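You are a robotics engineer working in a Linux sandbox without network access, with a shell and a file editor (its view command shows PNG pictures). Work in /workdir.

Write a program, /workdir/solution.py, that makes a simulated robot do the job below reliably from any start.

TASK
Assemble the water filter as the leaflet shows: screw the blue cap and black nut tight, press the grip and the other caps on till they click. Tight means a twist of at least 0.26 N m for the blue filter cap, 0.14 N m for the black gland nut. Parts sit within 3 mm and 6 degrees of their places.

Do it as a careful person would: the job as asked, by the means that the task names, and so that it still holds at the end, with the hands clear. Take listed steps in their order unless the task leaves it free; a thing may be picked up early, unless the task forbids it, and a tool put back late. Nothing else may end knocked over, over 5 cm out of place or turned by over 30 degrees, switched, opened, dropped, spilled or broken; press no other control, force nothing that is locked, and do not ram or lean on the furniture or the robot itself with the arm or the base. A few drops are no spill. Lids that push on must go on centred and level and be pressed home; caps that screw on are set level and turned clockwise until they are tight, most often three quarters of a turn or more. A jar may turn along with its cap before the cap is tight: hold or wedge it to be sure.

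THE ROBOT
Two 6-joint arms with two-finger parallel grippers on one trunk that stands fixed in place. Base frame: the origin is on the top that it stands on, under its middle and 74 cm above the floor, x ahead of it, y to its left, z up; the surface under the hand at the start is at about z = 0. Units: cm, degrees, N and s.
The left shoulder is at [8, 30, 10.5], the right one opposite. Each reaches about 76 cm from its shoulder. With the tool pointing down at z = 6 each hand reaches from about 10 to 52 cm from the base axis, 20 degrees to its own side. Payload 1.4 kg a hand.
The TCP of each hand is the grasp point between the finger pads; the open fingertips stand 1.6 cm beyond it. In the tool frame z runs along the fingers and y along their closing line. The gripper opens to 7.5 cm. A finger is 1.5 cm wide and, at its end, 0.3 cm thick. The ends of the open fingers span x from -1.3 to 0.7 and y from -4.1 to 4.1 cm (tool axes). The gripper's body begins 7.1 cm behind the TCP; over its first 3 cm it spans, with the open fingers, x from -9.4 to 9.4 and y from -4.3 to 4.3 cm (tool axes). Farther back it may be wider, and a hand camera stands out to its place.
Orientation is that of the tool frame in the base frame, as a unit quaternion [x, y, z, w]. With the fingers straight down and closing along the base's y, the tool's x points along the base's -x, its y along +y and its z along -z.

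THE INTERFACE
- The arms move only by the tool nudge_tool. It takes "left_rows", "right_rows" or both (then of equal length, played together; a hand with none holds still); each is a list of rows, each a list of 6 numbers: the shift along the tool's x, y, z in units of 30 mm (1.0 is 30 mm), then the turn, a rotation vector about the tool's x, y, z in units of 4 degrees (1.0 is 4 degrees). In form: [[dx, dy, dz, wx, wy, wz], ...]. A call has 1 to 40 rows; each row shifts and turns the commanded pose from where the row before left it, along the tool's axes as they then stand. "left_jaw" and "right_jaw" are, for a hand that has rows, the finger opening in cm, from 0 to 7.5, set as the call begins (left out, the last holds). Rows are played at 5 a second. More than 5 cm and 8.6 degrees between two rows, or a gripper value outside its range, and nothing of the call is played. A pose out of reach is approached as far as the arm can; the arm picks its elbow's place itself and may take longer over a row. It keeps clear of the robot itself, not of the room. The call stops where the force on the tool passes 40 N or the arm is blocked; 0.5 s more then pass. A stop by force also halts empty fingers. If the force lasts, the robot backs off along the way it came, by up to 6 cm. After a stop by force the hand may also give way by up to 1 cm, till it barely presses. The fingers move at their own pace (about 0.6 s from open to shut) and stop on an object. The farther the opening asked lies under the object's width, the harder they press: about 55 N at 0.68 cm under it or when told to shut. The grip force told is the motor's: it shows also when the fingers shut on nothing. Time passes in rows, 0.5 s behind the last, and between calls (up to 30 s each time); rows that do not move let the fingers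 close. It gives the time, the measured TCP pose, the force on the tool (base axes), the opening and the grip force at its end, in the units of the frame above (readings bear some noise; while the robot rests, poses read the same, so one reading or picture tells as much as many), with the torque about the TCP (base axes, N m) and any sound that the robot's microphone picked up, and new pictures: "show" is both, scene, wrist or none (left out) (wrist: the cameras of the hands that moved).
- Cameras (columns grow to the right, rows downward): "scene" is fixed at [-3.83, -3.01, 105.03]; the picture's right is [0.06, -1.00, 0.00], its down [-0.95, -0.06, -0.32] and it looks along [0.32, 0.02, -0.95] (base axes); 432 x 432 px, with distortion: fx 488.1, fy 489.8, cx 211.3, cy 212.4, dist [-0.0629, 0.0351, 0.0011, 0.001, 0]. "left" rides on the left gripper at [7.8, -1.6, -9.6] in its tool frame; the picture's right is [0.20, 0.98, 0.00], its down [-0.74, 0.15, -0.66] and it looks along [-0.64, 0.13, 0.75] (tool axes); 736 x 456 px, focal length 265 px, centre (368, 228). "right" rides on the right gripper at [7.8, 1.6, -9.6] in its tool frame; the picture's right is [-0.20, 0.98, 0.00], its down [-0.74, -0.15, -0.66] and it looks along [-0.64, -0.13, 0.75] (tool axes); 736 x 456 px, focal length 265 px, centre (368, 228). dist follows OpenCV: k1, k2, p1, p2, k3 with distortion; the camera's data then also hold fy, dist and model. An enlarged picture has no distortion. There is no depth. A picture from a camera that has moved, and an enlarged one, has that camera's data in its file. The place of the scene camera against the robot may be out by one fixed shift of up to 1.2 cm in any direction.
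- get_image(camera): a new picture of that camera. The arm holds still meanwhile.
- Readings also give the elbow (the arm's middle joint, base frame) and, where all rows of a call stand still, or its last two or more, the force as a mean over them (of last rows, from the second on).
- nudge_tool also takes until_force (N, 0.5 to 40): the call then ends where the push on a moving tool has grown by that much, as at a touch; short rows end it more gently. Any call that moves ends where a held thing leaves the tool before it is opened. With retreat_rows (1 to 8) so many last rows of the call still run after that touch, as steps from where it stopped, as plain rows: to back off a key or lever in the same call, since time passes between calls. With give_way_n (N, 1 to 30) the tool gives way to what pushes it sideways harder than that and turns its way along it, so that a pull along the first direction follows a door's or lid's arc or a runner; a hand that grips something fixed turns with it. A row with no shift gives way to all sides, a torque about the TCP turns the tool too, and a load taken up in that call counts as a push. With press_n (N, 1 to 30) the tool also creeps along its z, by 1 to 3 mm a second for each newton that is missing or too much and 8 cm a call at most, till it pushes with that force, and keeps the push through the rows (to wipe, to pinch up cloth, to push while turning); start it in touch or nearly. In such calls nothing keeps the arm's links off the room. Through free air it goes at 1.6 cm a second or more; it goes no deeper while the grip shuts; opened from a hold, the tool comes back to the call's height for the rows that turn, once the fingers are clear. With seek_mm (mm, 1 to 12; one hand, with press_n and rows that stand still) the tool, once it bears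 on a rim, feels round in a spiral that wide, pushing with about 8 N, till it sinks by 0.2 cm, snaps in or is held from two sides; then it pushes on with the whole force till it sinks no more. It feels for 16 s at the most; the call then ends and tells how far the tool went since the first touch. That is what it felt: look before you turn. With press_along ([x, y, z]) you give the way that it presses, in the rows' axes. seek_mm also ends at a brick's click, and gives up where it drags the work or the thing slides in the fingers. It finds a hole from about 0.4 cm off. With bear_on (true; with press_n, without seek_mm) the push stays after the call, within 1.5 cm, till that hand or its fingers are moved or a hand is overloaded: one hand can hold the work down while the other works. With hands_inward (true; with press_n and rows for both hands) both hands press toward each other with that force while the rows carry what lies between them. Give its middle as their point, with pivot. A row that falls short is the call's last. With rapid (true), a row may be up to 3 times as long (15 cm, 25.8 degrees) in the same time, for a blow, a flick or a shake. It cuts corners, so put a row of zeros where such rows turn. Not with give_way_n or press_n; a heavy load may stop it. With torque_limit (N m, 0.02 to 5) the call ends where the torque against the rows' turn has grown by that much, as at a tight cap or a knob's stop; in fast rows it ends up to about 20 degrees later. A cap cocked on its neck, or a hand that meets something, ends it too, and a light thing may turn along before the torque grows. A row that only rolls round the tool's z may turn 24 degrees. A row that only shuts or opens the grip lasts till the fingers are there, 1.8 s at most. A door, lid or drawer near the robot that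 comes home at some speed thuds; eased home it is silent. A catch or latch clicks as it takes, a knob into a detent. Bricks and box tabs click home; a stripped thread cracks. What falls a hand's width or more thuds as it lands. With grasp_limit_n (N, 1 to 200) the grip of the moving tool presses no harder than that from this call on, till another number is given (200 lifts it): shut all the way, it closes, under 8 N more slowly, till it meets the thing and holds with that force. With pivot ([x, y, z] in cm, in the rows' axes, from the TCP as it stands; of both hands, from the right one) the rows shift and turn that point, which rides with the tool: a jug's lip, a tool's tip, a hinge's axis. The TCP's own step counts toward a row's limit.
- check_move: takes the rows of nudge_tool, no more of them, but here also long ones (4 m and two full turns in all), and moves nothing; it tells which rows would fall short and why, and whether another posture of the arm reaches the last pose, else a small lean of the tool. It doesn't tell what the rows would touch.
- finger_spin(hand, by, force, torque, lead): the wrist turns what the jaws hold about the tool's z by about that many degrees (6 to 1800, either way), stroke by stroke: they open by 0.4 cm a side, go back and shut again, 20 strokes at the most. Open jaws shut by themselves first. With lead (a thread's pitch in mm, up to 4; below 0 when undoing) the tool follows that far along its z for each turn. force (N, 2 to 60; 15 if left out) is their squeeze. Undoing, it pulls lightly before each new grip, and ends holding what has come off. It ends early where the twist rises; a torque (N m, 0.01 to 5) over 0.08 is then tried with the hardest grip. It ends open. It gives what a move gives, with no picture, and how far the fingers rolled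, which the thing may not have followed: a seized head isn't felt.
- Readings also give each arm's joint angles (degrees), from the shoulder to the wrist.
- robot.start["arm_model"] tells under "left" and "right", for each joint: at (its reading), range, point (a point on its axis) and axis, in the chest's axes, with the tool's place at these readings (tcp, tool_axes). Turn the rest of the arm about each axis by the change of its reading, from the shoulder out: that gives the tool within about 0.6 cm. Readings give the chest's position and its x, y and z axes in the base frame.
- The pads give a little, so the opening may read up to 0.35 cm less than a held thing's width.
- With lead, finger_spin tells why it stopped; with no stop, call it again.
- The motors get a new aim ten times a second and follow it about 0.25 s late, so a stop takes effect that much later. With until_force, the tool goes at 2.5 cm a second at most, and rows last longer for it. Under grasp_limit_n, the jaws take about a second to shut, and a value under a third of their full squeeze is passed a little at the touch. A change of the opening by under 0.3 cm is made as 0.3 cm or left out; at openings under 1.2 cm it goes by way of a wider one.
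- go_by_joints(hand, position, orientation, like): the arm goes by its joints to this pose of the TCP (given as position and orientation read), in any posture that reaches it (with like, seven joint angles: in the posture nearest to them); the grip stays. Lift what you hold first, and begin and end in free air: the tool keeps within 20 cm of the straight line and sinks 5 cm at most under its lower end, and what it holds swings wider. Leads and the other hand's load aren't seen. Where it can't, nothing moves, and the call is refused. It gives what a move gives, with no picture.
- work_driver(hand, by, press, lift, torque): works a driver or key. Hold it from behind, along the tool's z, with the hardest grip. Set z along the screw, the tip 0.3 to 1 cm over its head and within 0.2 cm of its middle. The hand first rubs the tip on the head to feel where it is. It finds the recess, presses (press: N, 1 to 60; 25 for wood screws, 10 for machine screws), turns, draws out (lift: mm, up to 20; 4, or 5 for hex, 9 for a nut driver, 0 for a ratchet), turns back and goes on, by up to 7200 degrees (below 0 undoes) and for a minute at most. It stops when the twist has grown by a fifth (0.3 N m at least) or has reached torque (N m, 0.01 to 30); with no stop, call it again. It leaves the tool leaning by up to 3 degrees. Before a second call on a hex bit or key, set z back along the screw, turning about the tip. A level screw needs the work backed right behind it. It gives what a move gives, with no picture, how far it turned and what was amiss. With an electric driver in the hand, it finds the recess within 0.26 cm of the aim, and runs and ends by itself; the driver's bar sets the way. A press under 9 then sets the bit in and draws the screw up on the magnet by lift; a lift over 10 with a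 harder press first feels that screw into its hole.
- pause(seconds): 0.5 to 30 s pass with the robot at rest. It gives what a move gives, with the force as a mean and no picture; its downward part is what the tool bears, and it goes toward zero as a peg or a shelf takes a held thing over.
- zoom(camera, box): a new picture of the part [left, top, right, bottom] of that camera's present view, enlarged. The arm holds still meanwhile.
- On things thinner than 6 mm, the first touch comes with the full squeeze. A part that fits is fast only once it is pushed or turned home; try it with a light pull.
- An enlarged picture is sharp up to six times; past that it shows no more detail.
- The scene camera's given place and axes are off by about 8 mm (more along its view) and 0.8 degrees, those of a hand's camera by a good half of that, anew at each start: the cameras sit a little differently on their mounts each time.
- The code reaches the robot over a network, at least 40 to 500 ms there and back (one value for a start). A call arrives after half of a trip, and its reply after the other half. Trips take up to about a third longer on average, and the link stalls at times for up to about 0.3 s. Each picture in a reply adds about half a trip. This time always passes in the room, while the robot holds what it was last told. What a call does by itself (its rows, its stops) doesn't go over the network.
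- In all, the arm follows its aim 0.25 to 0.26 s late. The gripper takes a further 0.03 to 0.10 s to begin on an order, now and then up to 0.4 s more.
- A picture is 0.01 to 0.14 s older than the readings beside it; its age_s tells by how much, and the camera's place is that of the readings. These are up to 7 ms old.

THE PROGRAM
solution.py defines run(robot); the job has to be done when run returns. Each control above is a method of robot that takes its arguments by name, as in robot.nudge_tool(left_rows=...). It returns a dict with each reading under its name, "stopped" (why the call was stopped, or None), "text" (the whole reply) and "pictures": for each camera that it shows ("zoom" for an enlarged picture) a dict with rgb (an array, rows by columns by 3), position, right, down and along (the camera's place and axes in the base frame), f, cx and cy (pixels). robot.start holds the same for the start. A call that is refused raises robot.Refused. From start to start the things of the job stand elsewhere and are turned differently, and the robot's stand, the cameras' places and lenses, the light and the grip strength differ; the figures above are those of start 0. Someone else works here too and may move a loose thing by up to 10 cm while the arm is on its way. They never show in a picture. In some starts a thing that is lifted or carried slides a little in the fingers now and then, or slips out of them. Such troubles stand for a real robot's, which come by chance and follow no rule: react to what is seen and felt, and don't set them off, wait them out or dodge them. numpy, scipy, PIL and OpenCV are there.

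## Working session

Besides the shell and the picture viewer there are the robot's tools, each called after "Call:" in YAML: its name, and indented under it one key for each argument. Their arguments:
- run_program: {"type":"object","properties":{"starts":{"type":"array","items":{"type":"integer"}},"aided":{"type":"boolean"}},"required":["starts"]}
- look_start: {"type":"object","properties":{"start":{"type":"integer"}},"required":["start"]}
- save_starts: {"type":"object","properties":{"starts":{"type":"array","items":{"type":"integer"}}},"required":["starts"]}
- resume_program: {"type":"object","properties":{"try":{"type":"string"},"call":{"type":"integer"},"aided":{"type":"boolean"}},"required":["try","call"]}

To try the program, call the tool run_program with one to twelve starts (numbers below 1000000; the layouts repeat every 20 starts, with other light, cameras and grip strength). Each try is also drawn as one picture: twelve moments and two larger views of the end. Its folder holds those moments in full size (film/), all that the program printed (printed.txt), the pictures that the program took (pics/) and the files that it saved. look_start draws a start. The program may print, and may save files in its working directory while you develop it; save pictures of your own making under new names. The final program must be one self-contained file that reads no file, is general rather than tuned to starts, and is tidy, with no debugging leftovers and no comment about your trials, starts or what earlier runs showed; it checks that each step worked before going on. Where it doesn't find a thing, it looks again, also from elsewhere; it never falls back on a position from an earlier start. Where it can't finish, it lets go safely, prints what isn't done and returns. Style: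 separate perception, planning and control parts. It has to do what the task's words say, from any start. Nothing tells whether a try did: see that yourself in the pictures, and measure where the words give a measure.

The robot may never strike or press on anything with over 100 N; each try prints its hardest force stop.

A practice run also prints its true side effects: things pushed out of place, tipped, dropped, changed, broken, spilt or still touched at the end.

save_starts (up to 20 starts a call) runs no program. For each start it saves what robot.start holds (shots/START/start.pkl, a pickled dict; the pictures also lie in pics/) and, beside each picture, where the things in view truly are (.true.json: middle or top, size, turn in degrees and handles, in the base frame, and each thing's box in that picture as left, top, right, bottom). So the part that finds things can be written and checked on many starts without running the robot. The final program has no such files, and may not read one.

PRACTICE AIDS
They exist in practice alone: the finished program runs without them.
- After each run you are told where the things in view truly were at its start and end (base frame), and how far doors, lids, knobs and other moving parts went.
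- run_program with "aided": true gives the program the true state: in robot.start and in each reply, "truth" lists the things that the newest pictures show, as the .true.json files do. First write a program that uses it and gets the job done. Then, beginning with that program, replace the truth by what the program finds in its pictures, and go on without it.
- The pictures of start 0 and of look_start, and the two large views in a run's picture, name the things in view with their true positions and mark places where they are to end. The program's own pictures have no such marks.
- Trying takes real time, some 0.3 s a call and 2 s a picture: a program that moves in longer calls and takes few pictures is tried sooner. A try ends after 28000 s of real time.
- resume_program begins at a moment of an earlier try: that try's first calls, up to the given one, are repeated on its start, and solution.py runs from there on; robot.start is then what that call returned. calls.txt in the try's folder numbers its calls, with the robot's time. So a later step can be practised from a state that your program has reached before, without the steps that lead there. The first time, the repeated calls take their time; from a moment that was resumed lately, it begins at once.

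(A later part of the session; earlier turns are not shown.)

```bash
cd /workdir && cat src/a_geom.py src/b_shapes.py && cat devhook.py
```

```text
"""Assembles the water filter in the leaflet's order, with two arms and their hand cameras.

Perception fits shapes of the board, the pump body and the parts to the edges in the hands' pictures, and learns from
the same fits how far each arm is from where its motors read it. Planning picks grasps, places to look from and free
paths. Control takes each part, lines it up with its place under both cameras, and presses or screws it home. The job
checks each part before it goes on to the next.
"""
import collections
import contextlib
import itertools
import math
from dataclasses import dataclass

import cv2
import numpy as np
from scipy.linalg import block_diag
from scipy.sparse.csgraph import dijkstra
from scipy.spatial import ConvexHull
from scipy.spatial.transform import Rotation

# =====================================================================================================================
# GEOMETRY (cm and radians; a pose is a 4 x 4 matrix)
# =====================================================================================================================

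X, Y, UP = np.eye(3)
DEG = math.pi / 180


def unit(v):
    v = np.asarray(v, float)
    return v / np.maximum(np.linalg.norm(v, axis=-1, keepdims=True), 1e-12)


def norm(v):
    return float(np.linalg.norm(v))


def angle(a, b):
    return math.acos(float(np.clip(unit(a) @ unit(b), -1, 1)))


def rot(v):
    return cv2.Rodrigues(np.asarray(v, float))[0]


def rotvec(R):
    return Rotation.from_matrix(R).as_rotvec()


def swing(a, b):
    """The shortest turn that takes direction a to direction b, as a rotation vector."""
    axis = np.cross(a, b)
    if norm(axis) < 1e-9:
        axis = np.cross(a, X if abs(unit(a)[0]) < 0.9 else Y)
    return unit(axis) * angle(a, b)


def pose(p=(0, 0, 0), R=None):
    T = np.eye(4)
    T[:3, 3] = p
    if R is not None:
        T[:3, :3] = R
    return T


def axis_pose(p, axis):
    return pose(p, rot(swing(UP, axis)))


def aligned(T, foot, axis=UP):
    """The pose of a round part nearest to T that has this foot and axis."""
    return pose(foot, rot(swing(T[:3, 2], axis)) @ T[:3, :3])


def tilt(T):
    return angle(T[:3, 2], UP)


def inv(T):
    return pose(-T[:3, :3].T @ T[:3, 3], T[:3, :3].T)


def apply(T, points):
    return np.asarray(points, float) @ T[:3, :3].T + T[:3, 3]


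def shifted(T, by):
    return pose(T[:3, 3] + by, T[:3, :3])


def twisted(T, twist, about):
    """T shifted by twist[:3] and turned by twist[3:] about a point."""
    R = rot(twist[3:])
    return pose(R @ (T[:3, 3] - about) + about + twist[:3], R @ T[:3, :3])


def twist_between(A, B, about=None):
    """The twist that takes pose A to pose B."""
    about = A[:3, 3] if about is None else about
    return np.r_[apply(B @ inv(A), about) - about, rotvec(B[:3, :3] @ A[:3, :3].T)]


def spread(shift, turn):
    """A covariance of a twist, from standard deviations in cm and degrees."""
    return np.diag(np.r_[np.broadcast_to(shift, 3), np.broadcast_to(turn, 3) * DEG] ** 2)


def frame_change(R):
    return np.kron(np.eye(2), R)


MESH, OTHER, GREEN, WOOD, GREY, DARK, BLUE, RED, ORANGE, YELLOW, CREAM = range(-1, 10)


class Lathe:
    """A solid of revolution about an upright axis, given by its profile [(radius, height), ...].

    A point of the profile at which it doesn't bend is a seam."""

    def __init__(self, colour, profile, at=(0, 0)):
        self.profile = np.array(profile, float)
        self.colours = np.broadcast_to(colour, len(profile) - 1)
        self.at = np.r_[at, 0.0]
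        self.radius = self.profile[:, 0].max()
        self.low, self.high = self.profile[:, 1].min(), self.profile[:, 1].max()
        self.centre = self.at + UP * (self.low + self.high) / 2
        self.bound = math.hypot(self.radius, (self.high - self.low) / 2)

    def hit(self, eye, rays):
        """How far each ray goes till it meets the solid, and the colour there."""
        ex, ey, ez = eye - self.at
        dx, dy, dz = rays.T
        (r0, z0), (r1, z1) = self.profile[:-1].T[:, :, None], self.profile[1:].T[:, :, None]
        flat = np.abs(z1 - z0) < 1e-6
        slope = (r1 - r0) / np.where(flat, 1, z1 - z0)
        ra, rb = r0 + slope * (ez - z0), slope * dz
        a, b, c = dx * dx + dy * dy - rb * rb, ex * dx + ey * dy - ra * rb, ex * ex + ey * ey - ra * ra
        with np.errstate(divide="ignore", invalid="ignore"):
            root = np.sqrt(b * b - a * c)
            both = np.stack([(-b - root) / a, (-b + root) / a])
            side = np.where((both > 0) & ((ez + both * dz - z0) * (ez + both * dz - z1) <= 0), both, np.inf).min(0)
            s = (z0 - ez) / dz
            r = np.hypot(ex + s * dx, ey + s * dy)
            far = np.where(flat, np.where((s > 0) & ((r - r0) * (r - r1) <= 0), s, np.inf), side)
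        return far.min(0), self.colours[far.argmin(0)]

    def edges(self, eye, step):
        """Points and tangents of the circles and side lines, and whether each shows only as an outline."""
        out = []
        e = eye - self.at
        bearing, reach = math.atan2(e[1], e[0]), math.hypot(e[0], e[1])
        along = unit(np.diff(self.profile, axis=0))
        for k, (r, z) in enumerate(self.profile):
            if r > 0 and not (k and k == len(along) and np.allclose(self.profile[0], (r, z))):
                n = int(np.clip(2 * math.pi * r / step, 12, 90))
                a = (np.arange(n) + 0.5) * 2 * math.pi / n + bearing
                smooth = 0 < k < len(along) and 0.8 < along[k - 1] @ along[k] < 0.9999 and self.colours[k - 1] == self.colours[k]
                out.append((np.c_[r * np.cos(a), r * np.sin(a), np.full(n, z)], np.c_[-np.sin(a), np.cos(a), 0 * a],
                            np.full(n, smooth)))
        for (r0, z0), (r1, z1) in zip(self.profile[:-1], self.profile[1:]):
            apex = r0 + (r1 - r0) * (e[2] - z0) / (z1 - z0) if z1 > z0 + 1e-6 else math.inf
            if abs(apex) < reach:
                n = int(np.clip(math.hypot(r1 - r0, z1 - z0) / step, 1, 40))
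                s = (np.arange(n)[:, None] + 0.5) / n
                for sign in (1, -1):
                    a = bearing + sign * math.acos(apex / reach)
                    p0, p1 = (np.array([r * math.cos(a), r * math.sin(a), z]) for r, z in ((r0, z0), (r1, z1)))
                    out.append((p0 + s * (p1 - p0), np.tile(unit(p1 - p0), (n, 1)), np.zeros(n, bool)))
        points, tangents, smooth = (np.concatenate(c) for c in zip(*out))
        return points + self.at, tangents, smooth

    def balls(self, size=0.5):
        """Balls (x, y, z, radius) that line the cylinder that holds the solid."""
        r = self.radius - 0.7 * size
        a = np.linspace(0, 2 * math.pi, max(1, round(4 * r) + 4 * (r > 0.2)), endpoint=False)
        levels = np.linspace(self.low + 0.7 * size, self.high - 0.7 * size, 2 + int((self.high - self.low) / 2.5))
        return np.array([(r * math.cos(b), r * math.sin(b), z, size) for z in levels for b in a])

    def gap(self, points):
        """Distance to the cylinder that holds the solid (below 0 inside)."""
        q = points - self.centre
        d = np.stack([np.hypot(q[..., 0], q[..., 1]) - self.radius, np.abs(q[..., 2]) - (self.high - self.low) / 2])
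        return np.linalg.norm(np.maximum(d, 0), axis=0) + np.minimum(d.max(0), 0)


class Hull:
    """A convex solid, given by its corners."""

    def __init__(self, colour, corners, top=None):
        self.corners = np.array(corners, float)
        self.centre = self.corners.mean(0)
        self.bound = np.linalg.norm(self.corners - self.centre, axis=1).max()
        hull = ConvexHull(self.corners)
        self.planes = np.unique(hull.equations.round(6), axis=0)
        self.colours = np.where(self.planes[:, 2] > 0.99, colour if top is None else top, colour)
        self.lines = []
        for i, (face, neighbours) in enumerate(zip(hull.simplices, hull.neighbors)):
            for k, j in enumerate(neighbours):
                bend = hull.equations[i, :3] @ hull.equations[j, :3]
                if j > i and bend < 0.9999:
                    self.lines.append((*self.corners[np.delete(face, k)], bend > 0.8))

    def hit(self, eye, rays):
        height = (self.planes[:, :3] @ eye + self.planes[:, 3])[:, None]
        rate = self.planes[:, :3] @ rays.T
        with np.errstate(divide="ignore", invalid="ignore"):
            s = -height / rate
        enter, leave = np.where(rate < 0, s, -np.inf), np.where(rate >= 0, s, np.inf).min(0)
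        far = enter.max(0)
        return np.where((far < leave) & (far > 0), far, np.inf), self.colours[enter.argmax(0)]

    def edges(self, eye, step):
        out = []
        for p0, p1, smooth in self.lines:
            n = int(np.clip(norm(p1 - p0) / (1.5 * step), 1, 70))
            out.append((p0 + (np.arange(n)[:, None] + 0.5) / n * (p1 - p0), np.tile(unit(p1 - p0), (n, 1)),
                        np.full(n, smooth)))
        return tuple(np.concatenate(c) for c in zip(*out))

    def gap(self, points):
        return (points @ self.planes[:, :3].T + self.planes[:, 3]).max(-1)


def box(colour, xs, ys, zs, top=None):
    return Hull(colour, [(x, y, z) for x in xs for y in ys for z in zs], top)


class Thing:
    """Solids that move together."""

    def __init__(self, solids, T=None):
        self.solids = solids
        self.T = np.eye(4) if T is None else T

    def at(self, T):
        return Thing(self.solids, T)

    def gap(self, points):
        local = apply(inv(self.T), points)
        return np.min([solid.gap(local) for solid in self.solids], axis=0)


def cast(things, eye, rays):
    """For each ray: how far it goes, the colour that it meets, and the index of the thing."""
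    far, colour, which = np.full(len(rays), np.inf), np.zeros(len(rays), int), np.full(len(rays), -1)
    for k, thing in enumerate(things):
        e, d = apply(inv(thing.T), eye), rays @ thing.T[:3, :3]
        for solid in thing.solids:
            to = solid.centre - e
            near = np.flatnonzero(to @ to - np.maximum(d @ to, 0) ** 2 < solid.bound ** 2 + 1e-6)
            if len(near):
                s, c = solid.hit(e, d[near])
                first = s < far[near]
                far[near[first]], colour[near[first]], which[near[first]] = s[first], c[first], k
    return far, colour, which
from src.a_geom import *  # DEV
# =====================================================================================================================
# SHAPES: the fixtures, the parts and the hand. The work frame has its origin on the table under the pump body's middle.
# =====================================================================================================================

BOARD_TOP, FLOOR, RIM, INLET_RIM = 1.5, 3.3, 11.0, 6.1
BIG, PUMP, INLET = (0, -5.6), (0, 1.8), (0, 7.0)
CORE_STAND, PISTON_STAND, BALL_STAND, GASKET_STAND, EMPTY_STAND = (9, -26), (9, 17), (-4, 16), (-3, -17), (9, -17)


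def socket(inner, outer, low, high, at):
    return Lathe(GREY, [(outer, low), (outer, high - 0.03), (inner + 0.12, high), (inner, high - 0.12), (inner, low)], at)


def nest_side(corners):
    return Hull(WOOD, [(x, y, z) for x, y, top in corners for z in (BOARD_TOP, top)])


NEST = ((4.07, 10.07, 2.9), (3.06, 9.06, 2.9), (2.83, 8.85, 2.5))
BOARD = Thing([box(WOOD, (-7.5, 13.5), (-44, 44), (0, BOARD_TOP), GREEN)]
              + [nest_side([(s * x, t * y, z) for x, y, z in NEST for t in (1, -1)]) for s in (1, -1)]
              + [nest_side([(t * x, s * y, z) for x, y, z in NEST for t in (1, -1)]) for s in (1, -1)]
              + [socket(2.05, 2.6, BOARD_TOP, 2.65, EMPTY_STAND), socket(0.96, 1.5, BOARD_TOP, 3.46, CORE_STAND),
                 socket(1.06, 1.56, BOARD_TOP, 3.02, PISTON_STAND),
                 Lathe(GREY, [(0.66, BOARD_TOP), (0.66, 2.57), (0.3, 2.57)], BALL_STAND)]
              + [box(WOOD, np.add(GASKET_STAND[0], xs), np.add(GASKET_STAND[1], (-2.25, 2.25)), (BOARD_TOP, 2.3))
                 for xs in ((-1.65, -0.9), (0.9, 1.65))])
BODY = Thing([Hull(GREY, [(s * x, t * y, z) for x, y, z in ((2.78, 8.77, BOARD_TOP), (2.78, 8.77, 3.05), (2.6, 8.6, FLOOR))
                          for s in (1, -1) for t in (1, -1)]),
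              box(GREY, (-0.4, 0.4), (-3.1, 0.3), (FLOOR, 8.08)), socket(2.04, 2.55, FLOOR, RIM, BIG),
              socket(1.05, 1.6, FLOOR, RIM, PUMP), socket(1.06, 1.6, FLOOR, INLET_RIM, INLET)])
LEAFLET = Thing([Hull(GREY, [(x, y, z) for x, z in ((0, 0), (15, 26.5), (16, 0)) for y in (-21, 21)])])

# In the base frame: the table, the camera's post, and where a leaflet that hasn't been seen yet may stand.
TABLE = Thing([box(WOOD, (-25, 80), (-95, 75), (-3, 0))])
POST = Thing([box(OTHER, (-10, 6), (-8, 8), (0, 100))])
BACK_OF_TABLE = Thing([Hull(OTHER, [(x, y, z) for x, z in ((43, 0), (53, 27), (80, 27), (80, 0)) for y in (-50, 40)])])


def over_board(point):
    """How far a point lies within the board's outline."""
    return float(np.min((10.5, 44) - np.abs(point[:2] - (3, 0))))


def finger_section(z, thickness):
    back = 1.6 - z
    return [(x, y, z) for x in (0.62, -0.55 - 0.9 * back) for y in (0.041 * back - 0.02, thickness)]


FINGER = [np.array(finger_section(1.6, 0.26) + finger_section(-0.95, 0.66)),
          np.array(finger_section(-0.95, 0.66) + finger_section(-5.15, 2.35) + finger_section(-5.9, 2.35))]
PALM = box(DARK, (-9.4, 0.9), (-6.3, 6.3), (-10, -5.9))
FINGER_BALLS = [(x, y, z, r) for z, y, r, xs in (
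    (1.42, 0.13, 0.2, (0.45, -0.45)), (0.9, 0.2, 0.25, (0.42, -0.3, -0.95)), (0.2, 0.29, 0.3, (0.36, -0.6, -1.5)),
    (-0.7, 0.4, 0.38, (0.28, -1, -2.2)), (-1.8, 0.62, 0.58, (0.1, -1.5, -2.9)), (-3.1, 0.9, 0.85, (-0.1, -2, -3.8)),
    (-4.9, 1.35, 1.3, (-0.4, -3, -5.5)), (-6, 1.35, 1.4, (-8.3,))) for x in xs]


def hand_solids(gap):
    return [Hull(DARK, (piece + (0, gap / 2, 0)) * (1, s, 1)) for s in (1, -1) for piece in FINGER]


def hand_balls(side, gap):
    """Balls (x, y, z, radius) in the tool frame that cover the wrist, the camera and the fingers."""
    y = -1.6 if side == "left" else 1.6
    balls = [(-4.4, 0, z, 3.4) for z in (-18, -14.5, -11)] + [(-8, 0, -10, 2.4)]
    balls += [(8.7, 1.1 * y, -10.7, 2.9), (4.4, 0.7 * y, -11.5, 1.4), (1.2, 0.4 * y, -11.8, 1.4)]
    balls += [(x, y, -7.7, 2.2) for x in (-7.9, -4.4, -0.9) for y in (-3.3, 0, 3.3)]
    return np.array(balls + [(x, s * (gap / 2 + y), z, r) for s in (1, -1) for x, y, z, r in FINGER_BALLS], float)


def peg(radius, low, high, bevel):
    return [(0, low), (radius - bevel, low), (radius, low + bevel), (radius, high - bevel), (radius - bevel, high), (0, high)]


def spout(colour, radius, low, high):
    return Lathe([colour, colour, colour, GREY],
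                 [(radius, low), (radius, high - 0.13), (radius - 0.13, high), (0.27, high), (0, high)])


@dataclass(eq=False)
class Part:
    """A part of the filter. Its own frame has the origin at its foot and z along its axis.

    It is gripped `grip_at` above its foot. Its foot comes in from the side at the height `over`, meets what takes it at
    `entry`, comes to lie at `rest` and ends at `seat`. `onto` is the earlier part that takes it, if the body doesn't."""

    name: str
    colour: int
    solids: list
    grip_at: float
    site: tuple
    over: float
    entry: float
    seat: float
    rest: float = None
    finish: str = "slide"
    onto: object = None
    stand: tuple = None
    wall: float = None      # a ring is held by its wall, which is this thick
    twist: float = None     # N m at which it is tight
    grain: float = 0.0      # pitch of a pattern on its face
    squeeze: float = 200    # N
    mirror: bool = False    # its look tells too little to measure it by
    wobbles: bool = False   # it may lean in its place
    marks: tuple = None     # heights at which it shows its colour, if not all over
    reversible: bool = False
    shoulder: float = None  # height of the face that can be pushed on, if not its top
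    straddle: float = 0.0   # finger opening for that push

    def __post_init__(self):
        self.height, self.radius = max(s.high for s in self.solids), max(s.radius for s in self.solids)
        self.width = self.wall or 2 * max(s.radius for s in self.solids if s.low <= self.grip_at <= s.high)
        self.balls = np.vstack([solid.balls() for solid in self.solids])
        self.corners = np.vstack([solid.balls(0.0)[:, :3] for solid in self.solids])
        self.T = None if self.stand is None else pose(self.stand)
        self.shoulder = self.shoulder or self.height
        self.in_hand, self.last_seen = None, None
        self.upheld = self.stand is not None    # it is in its stand or at its place, not on the board or the table
        self.placed, self.fast, self.turned = False, False, 0.0
        self.misses = []                        # poses of a hand in which it could not be taken or pressed home

    @property
    def done(self):
        return self.placed and (self.fast or self.finish == "slide")

    def thing(self, T=None):
        return Thing(self.solids, self.T if T is None else T)

    def middle(self, T=None):
        return apply(self.T if T is None else T, UP * self.height / 2)

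    def flipped(self, T):
        return T @ pose(UP * self.height, rot(X * math.pi))

    def centred(self, in_hand):
        """Its pose in the tool frame, slid along the fingers' closing line to where the pads must be holding it."""
        y = apply(in_hand, UP * self.grip_at)[1]
        return shifted(in_hand, Y * ((math.copysign(self.radius - self.wall / 2, y) if self.wall else 0) - y))

    def balls_in_hand(self):
        return np.c_[apply(self.in_hand, self.balls[:, :3]), self.balls[:, 3]]


def leaflet_parts():
    """The parts in the leaflet's order."""
    cartridge = Part("cartridge", BLUE, [Lathe(
        [BLUE, BLUE, BLUE, CREAM, BLUE, BLUE, BLUE, BLUE, CREAM, BLUE],
        [(0, 0), (1.86, 0), (1.97, 0.11), (1.97, 0.68), (1.97, 8.27), (1.97, 9.1), (1.06, 9.1), (0.94, 8.98), (0.94, 8.27),
         (0.94, 0.6), (0, 0.6)])], 7.6, BIG, RIM, RIM, FLOOR, marks=(0.4, 8.8), straddle=2.6)
    core = Part("carbon core", DARK, [Lathe(DARK, peg(0.885, 0, 9.7, 0.12))], 8.1, BIG, 12.4, 12.4, 3.9, onto=cartridge,
                stand=(*CORE_STAND, BOARD_TOP), reversible=True)
    gasket = Part("gasket", RED, [Lathe(RED, [(2.06, 0), (2.5, 0), (2.5, 0.57), (2.14, 0.57), (2.06, 0.47), (2.06, 0)])],
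                  0.58, BIG, 13.6, 12.4, RIM, onto=cartridge, stand=(*GASKET_STAND, 2.3), wall=0.5, reversible=True,
                  straddle=4.5)
    blue = Part("blue cap", BLUE, [
        Lathe(BLUE, [(0, 3.6), (2.04, 3.6), (2.04, 1.6), (2.6, 1.6), (2.6, 0.1), (2.7, 0), (2.93, 0), (2.93, 3.96),
                     (2.73, 4.16), (0.59, 4.16)]), spout(BLUE, 0.59, 4.16, 6.17)],
        2.4, BIG, 13.6, 12.3, 10.03, 10.63, "screw", twist=0.26)
    orange = Part("orange cap", ORANGE, [Lathe(ORANGE, [(0, 1.55), (0.65, 1.55), (0.65, 0.1), (0.75, 0), (0.99, 0),
                                                        (0.99, 1.55), (0.99, 1.74), (0.84, 1.89), (0, 1.89)])],
                  0.95, BIG, 16.2, 16.2, 14.77, 14.87, "click", onto=blue)
    strainer = Part("strainer", GREY, [Lathe(
        [GREY, OTHER, OTHER, MESH, OTHER, GREY, GREY],
        [(0, 0), (0.88, 0), (1, 0.12), (1, 0.45), (1, 3.35), (1, 3.68), (0.88, 3.8), (0, 3.8)])],
        2.9, INLET, INLET_RIM, INLET_RIM, FLOOR, grain=0.17, marks=(0.2, 3.7), reversible=True)
    yellow = Part("yellow cap", YELLOW, [
        Lathe(YELLOW, [(0, 1.87), (1.1, 1.87), (1.1, 0.89), (1.65, 0.89), (1.65, 0.1), (1.75, 0), (1.95, 0), (1.95, 2.15),
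                       (1.8, 2.3), (0.48, 2.3)]), spout(YELLOW, 0.48, 2.3, 4.1)],
        1.2, INLET, 7.1, 6.2, 5.32, 5.42, "click", shoulder=2.3, straddle=1.9)
    ball = Part("valve ball", GREY, [Lathe(OTHER, [(round(0.7 * math.sin(a), 4), 0.7 - 0.7 * math.cos(a))
                                                   for a in np.linspace(0, math.pi, 11)])],
                0.74, PUMP, RIM, RIM, FLOOR, stand=(*BALL_STAND, 2.4), squeeze=18, mirror=True, reversible=True)
    piston = Part("piston", GREY, [Lathe(GREY, peg(1.0, 0, 1.22, 0.1)),
                                   Lathe([OTHER, GREY, GREY], [(0.5, 1.22), (0.5, 11.08), (0.38, 11.2), (0, 11.2)])],
                  8.0, PUMP, RIM, RIM, 4.8, stand=(*PISTON_STAND, BOARD_TOP), wobbles=True, marks=(0.6,))
    nut = Part("black nut", DARK, [Lathe(DARK, [(0.55, 1.8), (0.55, 1.05), (1.74, 1.05), (1.74, 0), (1.91, 0), (1.91, 1.8),
                                                (0.55, 1.8)])],
               0.95, PUMP, 16.0, 14.95, 10.0, 10.6, "screw", onto=piston, twist=0.14)
    grip = Part("red grip", RED, [Lathe(RED, [(0, 1.25), (0.55, 1.25), (0.55, 0), (1.91, 0), (1.91, 1.58), (1.55, 2.04),
                                              (0.78, 2.29), (0, 2.3)])],
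                0.85, PUMP, 16.0, 16.0, 14.75, 14.85, "click", onto=piston)
    return [cartridge, core, gasket, blue, orange, strainer, yellow, ball, piston, nut, grip]
import pickle as _pk, time as _tm, os as _os
np.set_printoptions(precision=2,suppress=True,linewidth=200)
_R=[None]
class Logged:
    """dev only: records calls and replies"""
    most=1500; limit=5000
    def __init__(s, robot, n=0):
        s.t0=_tm.time()
        s._r=robot; s.start=robot.start; s.Refused=robot.Refused; s.n=n; s.t=0; _R[0]=s
        s._f=open('log.stream','wb'); s._put('start',{},robot.start); s._l=open('dbg.txt','w'); _os.makedirs('dbg',exist_ok=True)
    def _put(s,name,kw,r):
        if isinstance(r,dict):
            s.t=r.get('time',s.t)
            r=dict(r); r['pictures']={k:{**p,'rgb':cv2.imencode('.jpg',np.asarray(p['rgb']),[cv2.IMWRITE_JPEG_QUALITY,97,cv2.IMWRITE_JPEG_SAMPLING_FACTOR,cv2.IMWRITE_JPEG_SAMPLING_FACTOR_444])[1]} for k,p in r.get('pictures',{}).items()}
        _pk.dump((name,kw,r),s._f); s._f.flush()
    def __getattr__(s,name):
        def f(**kw):
            s.n+=1
            if s.n>s.most or _tm.time()-s.t0>s.limit: LOG('WATCHDOG'); raise SystemExit('watchdog')
            try: r=getattr(s._r,name)(**kw)
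            except s.Refused as e:
                s._put(name,kw,str(e)); raise
            s._put(name,kw,r)
            odd={k:str(v)[:110] for k,v in r.items() if not k.startswith(('left','right','chest','taken','stops so')) and 'times;' not in k and k not in('text','time','pictures','truth') and v is not None}
            if odd: LOG('  !',name,odd)
            return r
        return f
def LOG(*a):
    s=_R[0]; print(f'[{s.n} {s.t:.0f}s {(_tm.time()-s.t0)/60:.0f}m]',*[round(x,2) if isinstance(x,float) else x for x in a],file=s._l,flush=True)
def DBG(kind,name,fit):
    s=_R[0]; LOG('   ',kind,name,fit.twist[:3],fit.twist[3:]/DEG,'sup',fit.support,fit.count,'sc',float(fit.score))
    ims=[]
    for v,others in fit.scenes:
        im=(255*(v.rgb[:,:,::-1]/255.)**.7).astype(np.uint8).copy()
        o=Outline(v,[t.at(fit.motion@t.T) for t in fit.things],others,np.zeros(3),5.0)
        if len(o):
            for p,m,c in zip(o.pixels,*o.measure(1.0)): cv2.circle(im,(int(p[0]*16),int(p[1]*16)),14,(0,255,0) if abs(m)<1.2 and c>.15 else (255,0,255),-1,cv2.LINE_AA,4)
        cv2.putText(im,f'{s.n} {kind} {name} {fit.support:.2f}',(5,20),0,.7,(0,0,255),2); ims.append(im)
    if kind in('compare','inspect','refit','inhand','pin','examine'):
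        sol=lambda t:[(type(x).__name__,vars(x)) for x in t.solids]
        with open('scenes.stream','ab') as f: _pk.dump((s.n,kind,name,fit.T,[(cv2.imencode('.jpg',v.rgb,[1,96])[1],v.f,v.centre,v.T,[(sol(t),t.T) for t in o]) for v,o in fit.scenes]),f)
    for k,im in enumerate(ims): cv2.imwrite(f'dbg/{s.n:04d}_{kind}{k}.jpg',im,[cv2.IMWRITE_JPEG_QUALITY,85])
def SAVE(F,tag=''):
    import sys,types; m=types.ModuleType(Fitter.__module__); m.__dict__.update(globals()); sys.modules[Fitter.__module__]=m
    r=F.rig.robot; rep=F.rig.reply; F.rig.robot=None; F.rig.reply={}
    _pk.dump(F,open(f'ck_{r.n}.pkl','wb')); F.rig.robot=r; F.rig.reply=rep; LOG('SAVE',tag)
class _U(_pk.Unpickler):
    def find_class(s,m,n): return globals()[n] if n in globals() and m.split('.')[0] not in('numpy','scipy','builtins') else super().find_class(m,n)
def RESTORE(robot,run,n):
    F=_U(open(f'/workdir/runs/{run}/ck_{n}.pkl','rb')).load(); F.rig.robot=Logged(robot,n)
    for p,q in zip(F.bench.parts,leaflet_parts()):
        for k,v in vars(q).items():
            if k not in('T','in_hand','placed','onto','fast','turned','upheld','misses','last_seen'): setattr(p,k,v)
    F.rig.call('pause',seconds=.5); return F
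START=int(_os.getcwd().split('start')[-1]) if 'start' in _os.getcwd() else 0
def TRUTH():
    import json; T={}
    for k in range(3):
      for c in ('scene','left','right'):
        fn=f'/workdir/shots/{START%20+20*k}/pics/000_{c}.true.json'
        if _os.path.exists(fn):
            for t in json.load(open(fn))['things']: T.setdefault(t['name'],t)
    return T
def TRUE(p):
    t=[t for n,t in TRUTH().items() if p.name.split()[0 if 'cap' in p.name else -1] in n.split()]
    return t[0] if t else None
_bugs=[0]
def TROUBLE(e):
    LOG('TROUBLE',e)
    if not isinstance(e,Trouble):
        import traceback; LOG('BUG',traceback.format_exc()); _bugs[0]+=1
        if _bugs[0]>2: raise SystemExit('bugs')
def WAKE(F):
    up=[[0,0,-.5,0,0,0]]+[[0,0,-.5,0,-1,0]]*4
    F.rig.call('nudge_tool',left_rows=up,right_rows=up)
    for a in F.arms: F.eyes.find_mount(a)
def AIDED(F):
    TR=TRUTH(); b=TR['filter pump body']['centre']; W=pose([-b[0],-b[1],0]); F.bench.base=W; F.bench.board_found=True; F.bench.unknown_height=0
    for a in F.arms: a.set_work(W,0,0)
    lf=TR['water filter leaflet']; F.bench.leaflet=W@pose([*lf['centre'][:2],0],rot(UP*(lf['yaw']+90)*DEG))@pose([-9.65,0,0])
    for p in F.bench.parts:
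        t=TRUE(p)
        if p.T is None and t:
            c=apply(W,t['centre']); tl=t['tilt']*DEG; ax=np.array([np.sign(c[0])*math.sin(tl),0,math.cos(tl)]); p.T=axis_pose(c-ax*p.height/2,ax)
    WAKE(F)
    for a in F.arms:
        F.mover.look_at(a,np.array([[0,0,4.]]),(30,38),(45,80),[]); F.eyes.locate(a); F.mover.park(a); F.eyes.locate(a)
def KEEP(tag,scenes,F):
    sol=lambda t:[(type(x).__name__,vars(x)) for x in t.solids]
    with open('survey.stream','ab') as f: _pk.dump((tag,F.bench.base,[(cv2.imencode('.png',v.rgb)[1],v.f,v.centre,v.T,[(sol(t),t.T) for t in o],side,balls) for v,o,side,balls in scenes]),f)
```

```bash
cd /workdir && cat src/c_vision.py src/d_arm.py
```

```text
from src.a_geom import *  # DEV
# =====================================================================================================================
# PERCEPTION: pictures, and fitting shapes to their edges
# =====================================================================================================================

TURNS = 8


def colour_labels(rgb, gains):
    """Names the colour of each pixel, after the camera's cast is taken out."""
    smooth = cv2.GaussianBlur(rgb.astype(np.float32), (0, 0), 0.8) * np.float32(gains) / 255
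    hue, sat, val = cv2.split(cv2.cvtColor(smooth, cv2.COLOR_RGB2HSV))
    hue = np.where(hue > 300, hue - 360, hue)
    labels = np.full(hue.shape, GREY, np.uint8)
    lit = val > 0.07
    for colour, low, high, least in ((GREEN, 100, 195, 0.075), (WOOD, 18, 45, 0.18), (WOOD, 45, 85, 0.09),
                                     (BLUE, 200, 245, 0.38), (RED, -20, 11, 0.35), (ORANGE, 11, 33, 0.52),
                                     (YELLOW, 36, 51, 0.52), (YELLOW, 51, 72, 0.32)):
        labels[lit & (hue >= low) & (hue < high) & (sat > least)] = colour
    return labels


class View:
    """A picture with the pose T of its camera (x to the right, y down, z ahead)."""

    def __init__(self, picture, T, gains=(1, 1, 1)):
        self.rgb = np.asarray(picture["rgb"])
        self.f, self.centre = picture["f"], np.array([picture["cx"], picture["cy"]]) - 0.5
        self.size = np.array(self.rgb.shape[1::-1])
        self.T, self.gains = T, gains
        self.labels = colour_labels(self.rgb, gains)
        self.tone = cv2.GaussianBlur(np.sqrt(self.rgb.astype(np.float32) + 12), (0, 0), 0.8)
        self._edge_distance = None

    @property
    def eye(self):
        return self.T[:3, 3]

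    def without_grain(self, grain, point):
        """The view made so coarse that a pattern of this pitch (cm) near the point no longer shows."""
        shrink = 2.0 * norm(point - self.eye) / max(grain * self.f, 1e-9)
        if shrink >= 1:
            return self
        rgb = cv2.resize(cv2.GaussianBlur(self.rgb, (0, 0), 0.45 / shrink), None, fx=shrink, fy=shrink,
                         interpolation=cv2.INTER_AREA)
        cx, cy = (self.centre + 0.5) * shrink
        return View({"rgb": rgb, "f": self.f * shrink, "cx": cx, "cy": cy}, self.T, self.gains)

    def project(self, points):
        q = apply(inv(self.T), points)
        return q[..., :2] / np.maximum(q[..., 2:], 1e-3) * self.f + self.centre

    def rays(self, pixels):
        q = (np.asarray(pixels, float) - self.centre) / self.f
        return unit(np.concatenate([q, np.ones_like(q[..., :1])], -1)) @ self.T[:3, :3].T

    def on_level(self, pixels, z):
        rays = self.rays(pixels)
        return self.eye + rays * ((z - self.eye[2]) / np.minimum(rays[..., 2:], -1e-3))

    def inside(self, pixels, margin=3):
        return np.all((pixels >= margin) & (pixels <= self.size - 1 - margin), axis=-1)

    def flow(self, points):
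        """How each point's pixel moves with the point (n x 2 x 3)."""
        q = apply(inv(self.T), points)
        J = np.zeros((len(q), 2, 3))
        J[:, 0, 0] = J[:, 1, 1] = 1
        J[:, :, 2] = -q[:, :2] / q[:, 2:]
        return J @ self.T[:3, :3].T * (self.f / q[:, 2])[:, None, None]

    def lookup(self, image, pixels, layer=None):
        u = np.clip((pixels[..., 0] + 0.5).astype(int), 0, self.size[0] - 1)
        v = np.clip((pixels[..., 1] + 0.5).astype(int), 0, self.size[1] - 1)
        return image[v, u] if layer is None else image[layer, v, u]

    def edge_distance(self):
        """For each of TURNS directions, the distance of each pixel from an edge that faces that way."""
        if self._edge_distance is None:
            tone = cv2.GaussianBlur(self.tone, (0, 0), 0.7)
            gx, gy = cv2.Sobel(tone, cv2.CV_32F, 1, 0) / 8, cv2.Sobel(tone, cv2.CV_32F, 0, 1) / 8
            edges = cv2.Canny((gx * 1000).astype(np.int16), (gy * 1000).astype(np.int16), 70, 140, L2gradient=True) > 0
            facing = np.arctan2(2 * (gx * gy).sum(2), (gx * gx - gy * gy).sum(2)) * TURNS / (2 * math.pi)
            self._edge_distance = np.stack([
                np.minimum(cv2.distanceTransform(
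                    np.uint8(~(edges & (np.abs((facing - k + TURNS / 2) % TURNS - TURNS / 2) < 0.95))), cv2.DIST_L2, 3),
                    60) * 4 for k in range(TURNS)]).astype(np.uint8)
        return self._edge_distance


def alike(seen, meant):
    """Whether a pixel's label is what a surface of the colour `meant` shows."""
    return (seen == meant) | ((meant == DARK) & (seen == GREY)) | ((meant == CREAM) & ((seen == WOOD) | (seen == GREY)))


class Outline:
    """The edges of some things that a view should show, where the other things don't hide them."""

    def __init__(self, view, things, others, about, spacing=5.0):
        points, tangents, smooth = [], [], []
        for thing in things:
            eye = apply(inv(thing.T), view.eye)
            for solid in thing.solids:
                p, t, s = solid.edges(eye, spacing * max(norm(solid.centre - eye), 8) / view.f)
                points.append(apply(thing.T, p)), tangents.append(t @ thing.T[:3, :3].T), smooth.append(s)
        points, tangents, smooth = (np.concatenate(c) for c in (points, tangents, smooth))
        keep = view.inside(view.project(points)) & ((points - view.eye) @ view.T[:3, 2] > 2)
        points, tangents, smooth = points[keep], tangents[keep], smooth[keep]
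        pixels, flow = view.project(points), view.flow(points)
        normals = unit(np.einsum("nij,nj->ni", flow, tangents))[:, ::-1] * (1, -1)
        depth = np.linalg.norm(points - view.eye, axis=1)
        beside = np.array([-3.0, -0.5, 0.5, 3.0])[:, None, None] * normals + pixels
        far, colour, which = (a.reshape(4, -1) for a in cast(things + others, view.eye, view.rays(beside.reshape(-1, 2))))
        slack = 0.08 + 2 * depth / view.f
        nearest, farthest = far[1:3].min(0), far[1:3].max(0)
        keep = (farthest > depth - slack) & ~((which >= len(things)) & (far < depth - 0.5)).any(0)
        keep &= (nearest < depth + 3 * slack) & (~smooth | (farthest > depth + 0.5))
        self.points, self.pixels, self.normals = points[keep], pixels[keep], normals[keep]
        self.colours = colour[1:3, keep]
        self.border = (farthest > depth + 0.3)[keep] | (self.colours[0] != self.colours[1])
        arms = self.points - about
        self.flow = np.concatenate([flow[keep], np.cross(arms[:, None], flow[keep])], axis=2)
        self.view = view

    def __len__(self):
        return len(self.points)

    def colour_step(self, pixels, normals, colours, reach):
        """+1 where the colours on both sides of an edge are as meant, -1 where they are swapped."""
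        before, after = (self.view.lookup(self.view.labels, pixels + s * reach * normals) for s in (-1, 1))
        return (alike(before, colours[0]) * 1.0 - alike(after, colours[0]) + alike(after, colours[1])
                - alike(before, colours[1])) / np.maximum((colours > OTHER).sum(0), 1)

    def score(self, twists, width, most=260):
        """How well the picture bears out the outline, for each of many twists."""
        pick = np.linspace(0, len(self) - 1, min(most, len(self))).astype(int)
        normals = self.normals[pick]
        pixels = self.pixels[pick] + (twists @ self.flow[pick].reshape(-1, 6).T).reshape(len(twists), -1, 2)
        layer = np.round(np.arctan2(normals[:, 1], normals[:, 0]) * TURNS / math.pi).astype(int) % TURNS
        near = np.exp(-0.5 * (np.arange(256) / 4 / width) ** 2)[self.view.lookup(self.view.edge_distance(), pixels, layer)]
        step = self.colour_step(pixels, normals, self.colours[:, pick], 1 + 1.5 * width)
        return ((near * np.where(self.border[pick], 1, 0.6) + step) * self.view.inside(pixels, 0)).sum(1) * len(self) / len(pick)

    def measure(self, width):
        """For each point: how far along its normal the picture's edge lies, and how clear that edge is."""
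        reach = math.ceil(2.5 * width + 1.5)
        offsets = np.arange(-reach, reach + 0.1, 0.5)
        lines = self.pixels[:, None] + offsets[:, None] * self.normals[:, None]
        across = self.normals[:, None, ::-1] * (1, -1)
        tone = sum(cv2.remap(self.view.tone, (lines + s * across).astype(np.float32), None, cv2.INTER_LINEAR,
                             borderMode=cv2.BORDER_REPLICATE) for s in (-1.2, 0, 1.2)) / 3
        slope = np.linalg.norm(tone[:, 2:] - tone[:, :-2], axis=2)
        left, mid, right = slope[:, :-2], slope[:, 1:-1], slope[:, 2:]
        places = offsets[2:-2] + 0.25 * (right - left) / np.maximum(2 * mid - left - right, 1e-6)
        clear = np.where((mid > left) & (mid >= right), np.clip((mid - 0.08) / (mid + 0.35), 0, 1), 0)
        step = self.colour_step(lines[:, 2:-2], self.normals[:, None], self.colours[:, :, None], 2.0)
        clear = clear * (1 + 0.7 * step)
        best = np.argmax(clear * np.exp(-0.5 * (offsets[2:-2] / (1.3 * width)) ** 2), axis=1)
        rows = np.arange(len(self))
        clear = clear[rows, best]
        return np.where(clear > 0, places[rows, best], 0), clear


class Fit:
    """Moves things, all as one, till their edges lie on those of one or more views."""

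    def __init__(self, things, scenes, about, prior):
        self.things, self.scenes = things, scenes
        self.about, self.prior = np.asarray(about, float), prior
        self.size_doubt = 0.012 if len(things) == 1 else 0.001
        self.twist = np.zeros(6)
        self.cov = prior
        self.support, self.count, self.points, self.score = 0.0, 0, 0, -math.inf

    @property
    def motion(self):
        return twisted(np.eye(4), self.twist, self.about)

    @property
    def T(self):
        return self.motion @ self.things[0].T

    @property
    def merit(self):
        """The score, less a little for straying from the first guess."""
        return self.score - 0.006 * self.twist @ np.linalg.solve(self.prior, self.twist)

    def outlines(self, spacing=5.0):
        moved = [thing.at(self.motion @ thing.T) for thing in self.things]
        found = (Outline(view, moved, others, self.about + self.twist[:3], spacing) for view, others in self.scenes)
        return [outline for outline in found if len(outline)]

    def advance(self, step):
        self.twist = np.r_[self.twist[:3] + step[:3], rotvec(rot(step[3:]) @ rot(self.twist[3:]))]

    def search(self, seed=0, samples=700, rounds=7):
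        """Looks for the best match anywhere within the prior, from coarse to fine."""
        rng = np.random.default_rng(seed)
        cov, stiffness = self.prior * 1.3, np.linalg.inv(self.prior)
        for _ in range(rounds):
            outlines = self.outlines(7.0)
            if not outlines:
                break
            flow = np.concatenate([np.einsum("ni,nij->nj", o.normals, o.flow) for o in outlines])
            width = max(1.2, 0.4 * math.sqrt(np.median(np.einsum("ni,ij,nj->n", flow, cov, flow))))
            steps = rng.standard_normal((samples, 6)) @ np.linalg.cholesky(cov + 1e-12 * np.eye(6)).T
            steps[0] = 0
            total = steps + self.twist
            scores = sum(o.score(steps, width) for o in outlines) / len(flow)
            order = np.argsort(0.006 * np.einsum("ni,ij,nj->n", total, stiffness, total) - scores)
            elite = steps[order[:samples // 25]]
            middle = np.average(elite, axis=0, weights=1 / np.arange(1, len(elite) + 1))
            cov = 0.15 * cov + (elite - middle).T @ (elite - middle) / len(elite)
            self.advance(middle)
            self.score, self.points = scores[order[0]], len(flow)
            if width <= 1.2:
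                break
        return self

    def refine(self, widths=(2.5, 1.8, 1.2, 1.0)):
        """Pulls the outline onto the nearest edges. A size that is slightly off isn't taken for a change of distance."""
        stiffness = np.linalg.inv(block_diag(self.prior, self.size_doubt ** 2))
        for width in widths:
            outlines = self.outlines()
            if not outlines:
                self.support, self.count = 0.0, 0
                break
            J = np.concatenate([np.einsum("ni,nij->nj", o.normals, o.flow) for o in outlines])
            points = np.concatenate([o.points for o in outlines])
            J = np.c_[J, (J[:, :3] * (points - points.mean(0))).sum(1)]
            miss, clear = (np.concatenate(c) for c in zip(*(o.measure(width) for o in outlines)))
            step = np.zeros(7)
            for scale in (1.0, 0.7, 0.5, 0.5):
                weight = clear / (1 + ((miss - J @ step) / (scale * width + 0.2)) ** 2) ** 2 / max(1.0, len(J) / 60)
                H = J.T @ (J * weight[:, None]) * 4 + stiffness
                step = np.linalg.solve(H, J.T @ (weight * miss) * 4 - stiffness[:, :6] @ self.twist)
            self.advance(step[:6])
            border = np.concatenate([o.border for o in outlines])
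            held = (np.abs(miss - J @ step) < 1.2) & (clear > 0.15)
            self.cov, self.count = np.linalg.inv(H)[:6, :6], int(held.sum())
            self.support = float(np.average(held, weights=np.where(border, 1, 0.4)))
            self.score, self.points = sum(o.score(step[None, :6], 1.2)[0] for o in outlines) / len(J), len(J)
        return self


def best_fit(things, scenes, about, prior, tries=2, enough=0.75):
    """The best of a fit from the given pose and of searches round it."""
    fits = [Fit(things, scenes, about, prior).refine()]
    for seed in range(tries):
        fits.append(Fit(things, scenes, about, prior).search(seed).refine())
        if fits[-1].support > enough:
            break
    return max(fits, key=lambda fit: fit.merit)


def part_fit(part, T, scenes, about, prior, tries=3):
    scenes = [(view.without_grain(part.grain, about), others) for view, others in scenes]
    return best_fit([part.thing(T)], scenes, about, prior, tries)


def part_spread(T, shift, lean):
    """The covariance of a round part's pose: its spin about its own axis is no unknown."""
    cov = spread(shift, (lean, lean, 0.01))
    cov[3:, 3:] = T[:3, :3] @ cov[3:, 3:] @ T[:3, :3].T
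    return cov
from src.c_vision import *  # DEV
from src.b_shapes import *  # DEV
# =====================================================================================================================
# KINEMATICS, and what the pictures teach about the arm's errors
# =====================================================================================================================

JOINTS = [0, 1, 3, 4, 5, 6]


def read_pose(reply, side):
    return pose(reply[side + "_position"], Rotation.from_quat(reply[side + "_orientation"]).as_matrix())


def camera_pose(picture):
    axes = np.c_[picture["right"], picture["down"], picture["along"]]
    return pose(picture["position"], Rotation.from_matrix(axes).as_matrix())


class Chain:
    """The arm as its motors read it, in the base frame. Every method takes many postures at once."""

    def __init__(self, start, side):
        model = start["arm_model"][side]
        chest = pose(start["chest position"], np.array(start["chest axes"]).T)
        self.home, self.limits = (np.radians(np.array(model[key])[JOINTS]) for key in ("at", "range"))
        self.points = apply(chest, np.array(model["point"])[JOINTS])
        self.axes = unit(np.array(model["axis"])[JOINTS] @ chest[:3, :3].T)
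        self.tool = chest @ pose(model["tcp"], Rotation.from_matrix(np.array(model["tool_axes"]).T).as_matrix())
        self.cross = np.cross(np.eye(3), self.axes[:, None])
        (self.straight_tool,), (axes,), (points,) = self.forward(np.zeros((1, 6)))
        self.straight_points, self.wrist_sign = [*points[:4], np.r_[points[5, 0], points[4, 1:]]], np.sign(axes[4, 0])

    def forward(self, q):
        """The tool's pose, and each joint's axis and a point on it."""
        R, p = np.tile(np.eye(3), (len(q), 1, 1)), np.zeros((len(q), 3))
        axes, points = np.empty((2, len(q), 6, 3))
        for k, K in enumerate(self.cross):
            axes[:, k], points[:, k] = R @ self.axes[k], R @ self.points[k] + p
            turn = (q[:, k] - self.home[k])[:, None, None]
            R = R @ (np.eye(3) + np.sin(turn) * K + (1 - np.cos(turn)) * K @ K)
            p = points[:, k] - R @ self.points[k]
        T = np.tile(np.eye(4), (len(q), 1, 1))
        T[:, :3, :3], T[:, :3, 3] = R, p
        return T @ self.tool, axes, points

    def solve(self, goals):
        """The postures that reach the goals, joint limits aside, and how far the elbow is from its dead points."""
        motion = goals @ inv(self.straight_tool)
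        base, shoulder, elbow, hinge, wrist = self.straight_points
        place = motion[:, :3, :3] @ wrist + motion[:, :3, 3] - base
        yaw, sign = np.arctan2(place[:, 1], place[:, 0]), self.wrist_sign
        R = Rotation.from_rotvec(-yaw[:, None] * UP).as_matrix() @ motion[:, :3, :3]
        pitch, bend = np.arctan2(sign * R[:, 0, 1], sign * R[:, 2, 1]), np.arccos(np.clip(R[:, 1, 1], -1, 1))
        roll = np.arctan2(sign * R[:, 1, 0], -sign * R[:, 1, 2])
        upper, fore, last, rise = (complex(v[2], v[0]) for v in (elbow - shoulder, hinge - elbow, wrist - hinge, shoulder - base))
        span = place[:, 2] + 1j * np.hypot(place[:, 0], place[:, 1]) - rise - last * np.exp(1j * pitch)
        cosine = (np.abs(span) ** 2 - abs(upper) ** 2 - abs(fore) ** 2) / (2 * abs(upper * fore))
        fold = np.arccos(np.clip(cosine, -1, 1)) - np.angle(fore / upper)
        lift = np.angle(span / (upper + fore * np.exp(1j * fold)))
        q = np.c_[yaw * np.sign(self.axes[0, 2]), lift, fold, pitch - lift - fold, bend, roll]
        T, axes, points = self.forward(q)
        turn = np.cross(T[:, :3, :3], goals[:, :3, :3], axis=1).sum(2) / 2
        J = np.concatenate([np.cross(axes, T[:, None, :3, 3] - points), 25 * axes], axis=2)
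        miss = np.c_[goals[:, :3, 3] - T[:, :3, 3], 25 * turn]
        q += np.linalg.solve(J @ J.swapaxes(1, 2) + 0.5 * np.eye(6), J @ miss[..., None])[..., 0]
        return (q + math.pi) % (2 * math.pi) - math.pi, (np.arccos(np.minimum(np.abs(cosine), 1)) - 12 * DEG) / 3

    def leeway(self, q):
        return np.minimum(q - self.limits[:, 0], self.limits[:, 1] - q).min(-1)


class Arm:
    """One arm: its readings, and a Kalman filter over the errors between them and the hand's true pose.

    The errors are joint offsets, sag of four joints under the arm's weight, a twist of the base, a fixed twist of the
    tool, and a twist of the tool that holds only near the present posture."""

    OFFSET, SAG, BASE, TOOL, LOCAL = slice(0, 6), slice(6, 10), slice(10, 16), slice(16, 22), slice(22, 28)
    LOCAL_SPREAD = np.r_[[0.09] * 3, [0.2 * DEG] * 3]

    def __init__(self, start, side):
        self.side, self.chain = side, Chain(start, side)
        self.work = np.eye(4)
        self.errors = np.zeros(28)
        self.errors[self.SAG] = np.array([0.06, 0.12, 0.22, 0.35]) * DEG
        self.errors[14] = -0.8 * DEG
        self.doubt = np.diag(np.r_[np.array([0.8, 0.7, 1.0, 1.8, 2.0, 3.6, 0.04, 0.06, 0.08, 0.25]) * DEG, [0.7] * 3,
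                                   [0.5 * DEG] * 3, [0.25] * 3, [0.4 * DEG] * 3, self.LOCAL_SPREAD] ** 2)
        self.first_doubt = self.doubt.copy()
        self.told_mount = inv(read_pose(start, side)) @ camera_pose(start["pictures"][side])
        self.mount_count = 1
        self.mount = self.told_mount
        self.gains = np.ones(3)
        self.held, self.located = None, False
        self.q = self.chain.home
        self.read(start)
        self.aim = self.reading

    def read(self, reply):
        self.gap, self.force = reply[self.side + "_finger_gap"], np.array(reply[self.side + "_force"])
        self.grip, self.torque = reply[self.side + "_finger_force"], np.array(reply[self.side + "_torque"])
        self.note(read_pose(reply, self.side))
        if self.side in reply["pictures"]:
            self.mount_count += 1
            seen = inv(self.reading) @ camera_pose(reply["pictures"][self.side])
            step = twist_between(self.told_mount, seen) / self.mount_count
            self.told_mount = twisted(self.told_mount, step, self.told_mount[:3, 3])

    def note(self, reading):
        q = self.chain.solve(reading[None])[0][0]
        keep = np.ones(28)
        keep[self.LOCAL] = math.exp(-norm((q - self.q) * [1, 1, 1, 1, 0.7, 0.5]) / 0.9 - 0.01)
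        self.errors *= keep
        self.doubt *= np.outer(keep, keep)
        self.doubt[self.LOCAL, self.LOCAL] += np.diag((1 - keep[self.LOCAL] ** 2) * self.LOCAL_SPREAD ** 2)
        self.reading, self.q = reading, q
        self.T = self.true_poses(q[None])[0]

    def bend(self, q, errors):
        T, axes, points = self.chain.forward(q)
        masses = np.stack([(points[:, 1] + points[:, 2]) / 2, (points[:, 2] + points[:, 3]) / 2,
                           0.4 * T[:, :3, 3] + 0.6 * points[:, 4]], axis=1)
        weights = np.array([[1.2, 1, 1.2], [0, 1, 1.2], [0, 0, 1.2], [0, 0, 1.2]]) * 0.098
        torque = np.einsum("njmi,nji,jm->nj", np.cross(UP, masses[:, None] - points[:, 1:5, None]), axes[:, 1:5], weights)
        return errors[self.OFFSET] + np.pad(torque * errors[self.SAG], ((0, 0), (1, 1)))

    def ends(self, errors):
        return (self.work @ twisted(np.eye(4), errors[self.BASE], self.chain.points[0]),
                twisted(np.eye(4), errors[self.TOOL] + errors[self.LOCAL], np.zeros(3)))

    def true_poses(self, q, errors=None):
        errors = self.errors if errors is None else errors
        base, tool = self.ends(errors)
        return base @ self.chain.forward(q + self.bend(q, errors))[0] @ tool

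    def postures(self, goals):
        """The readings at which the hand truly has these poses, and how far each is from a joint limit."""
        base, tool = self.ends(self.errors)
        bent, reach = self.chain.solve(inv(base) @ np.asarray(goals) @ inv(tool))
        q = bent - self.bend(bent - self.errors[self.OFFSET], self.errors)
        return q, np.minimum(reach, self.chain.leeway(q))

    def set_work(self, base, shift, turn):
        """Takes a new guess of the base's pose in the work frame, and how far (cm, degrees) it may be off."""
        self.work = base
        self.doubt[self.BASE, self.BASE] += spread((shift, shift, 0), (0, 0, turn))
        self.note(self.reading)

    def sensitivity(self):
        return np.array([twist_between(self.T, self.true_poses(self.q[None], self.errors + 1e-4 * e)[0]) * 1e4
                         for e in np.eye(28)]).T

    def pose_doubt(self):
        H = self.sensitivity()
        return H @ self.doubt @ H.T

    def learn(self, seen, prior, posterior):
        """Takes in a pose of the hand that was fitted to a picture, starting from the present pose with that prior."""
        information = np.linalg.inv(posterior) - np.linalg.inv(prior) + 1e-6 * np.eye(6)
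        noise = np.linalg.inv(information) + spread(0.02, 0.05)
        pull = np.linalg.solve(information, np.linalg.solve(prior, twist_between(self.T, seen)))
        before = self.errors.copy()
        for _ in range(3):
            H = self.sensitivity()
            gain = self.doubt @ H.T @ np.linalg.inv(H @ self.doubt @ H.T + noise)
            self.errors = before + gain @ (twist_between(self.T, seen) + pull + H @ (self.errors - before))
            self.T = self.true_poses(self.q[None])[0]
        self.doubt = self.doubt - gain @ H @ self.doubt
        self.doubt = (self.doubt + self.doubt.T) / 2

    def holds(self, part):
        """Whether the fingers' opening fits the part."""
        return max(part.width - 0.6, 0.17) < self.gap < part.width + 0.35

    def carried(self):
        return self.T @ self.held.in_hand

    def twist_on(self, centre):
        """The torque (N m) with which something resists a clockwise turn about an upright axis."""
        return float((self.torque + np.cross(self.T[:3, 3] - centre, self.force) / 100)[2])

    def hand(self):
        return Thing(hand_solids(self.gap) + [PALM], self.T)

    def balls(self, q, gap=None, load=True):
        """Balls (n x m x 4) that cover the forearm, the hand and what it holds, at each of n postures."""
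        local = hand_balls(self.side, self.gap if gap is None else gap)
        if load and self.held is not None:
            local = np.vstack([local, self.held.balls_in_hand()])
        base, tool = self.ends(self.errors)
        T, _, points = self.chain.forward(q + self.bend(q, self.errors))
        T, points = base @ T @ tool, apply(base, points)
        hand = np.einsum("nij,mj->nmi", T[:, :3, :3], local[:, :3]) + T[:, None, :3, 3]
        links = [points[:, a] + s * (points[:, a + 1] - points[:, a]) for a in (1, 2) for s in (0, 0.2, 0.4, 0.6, 0.8)]
        centres = np.concatenate([np.stack(links + [points[:, 3], points[:, 4]], axis=1), hand], axis=1)
        radii = np.r_[[4.5] * 12, local[:, 3]]
        return np.concatenate([centres, np.broadcast_to(radii[:, None], (len(q), len(radii), 1))], axis=2)
```

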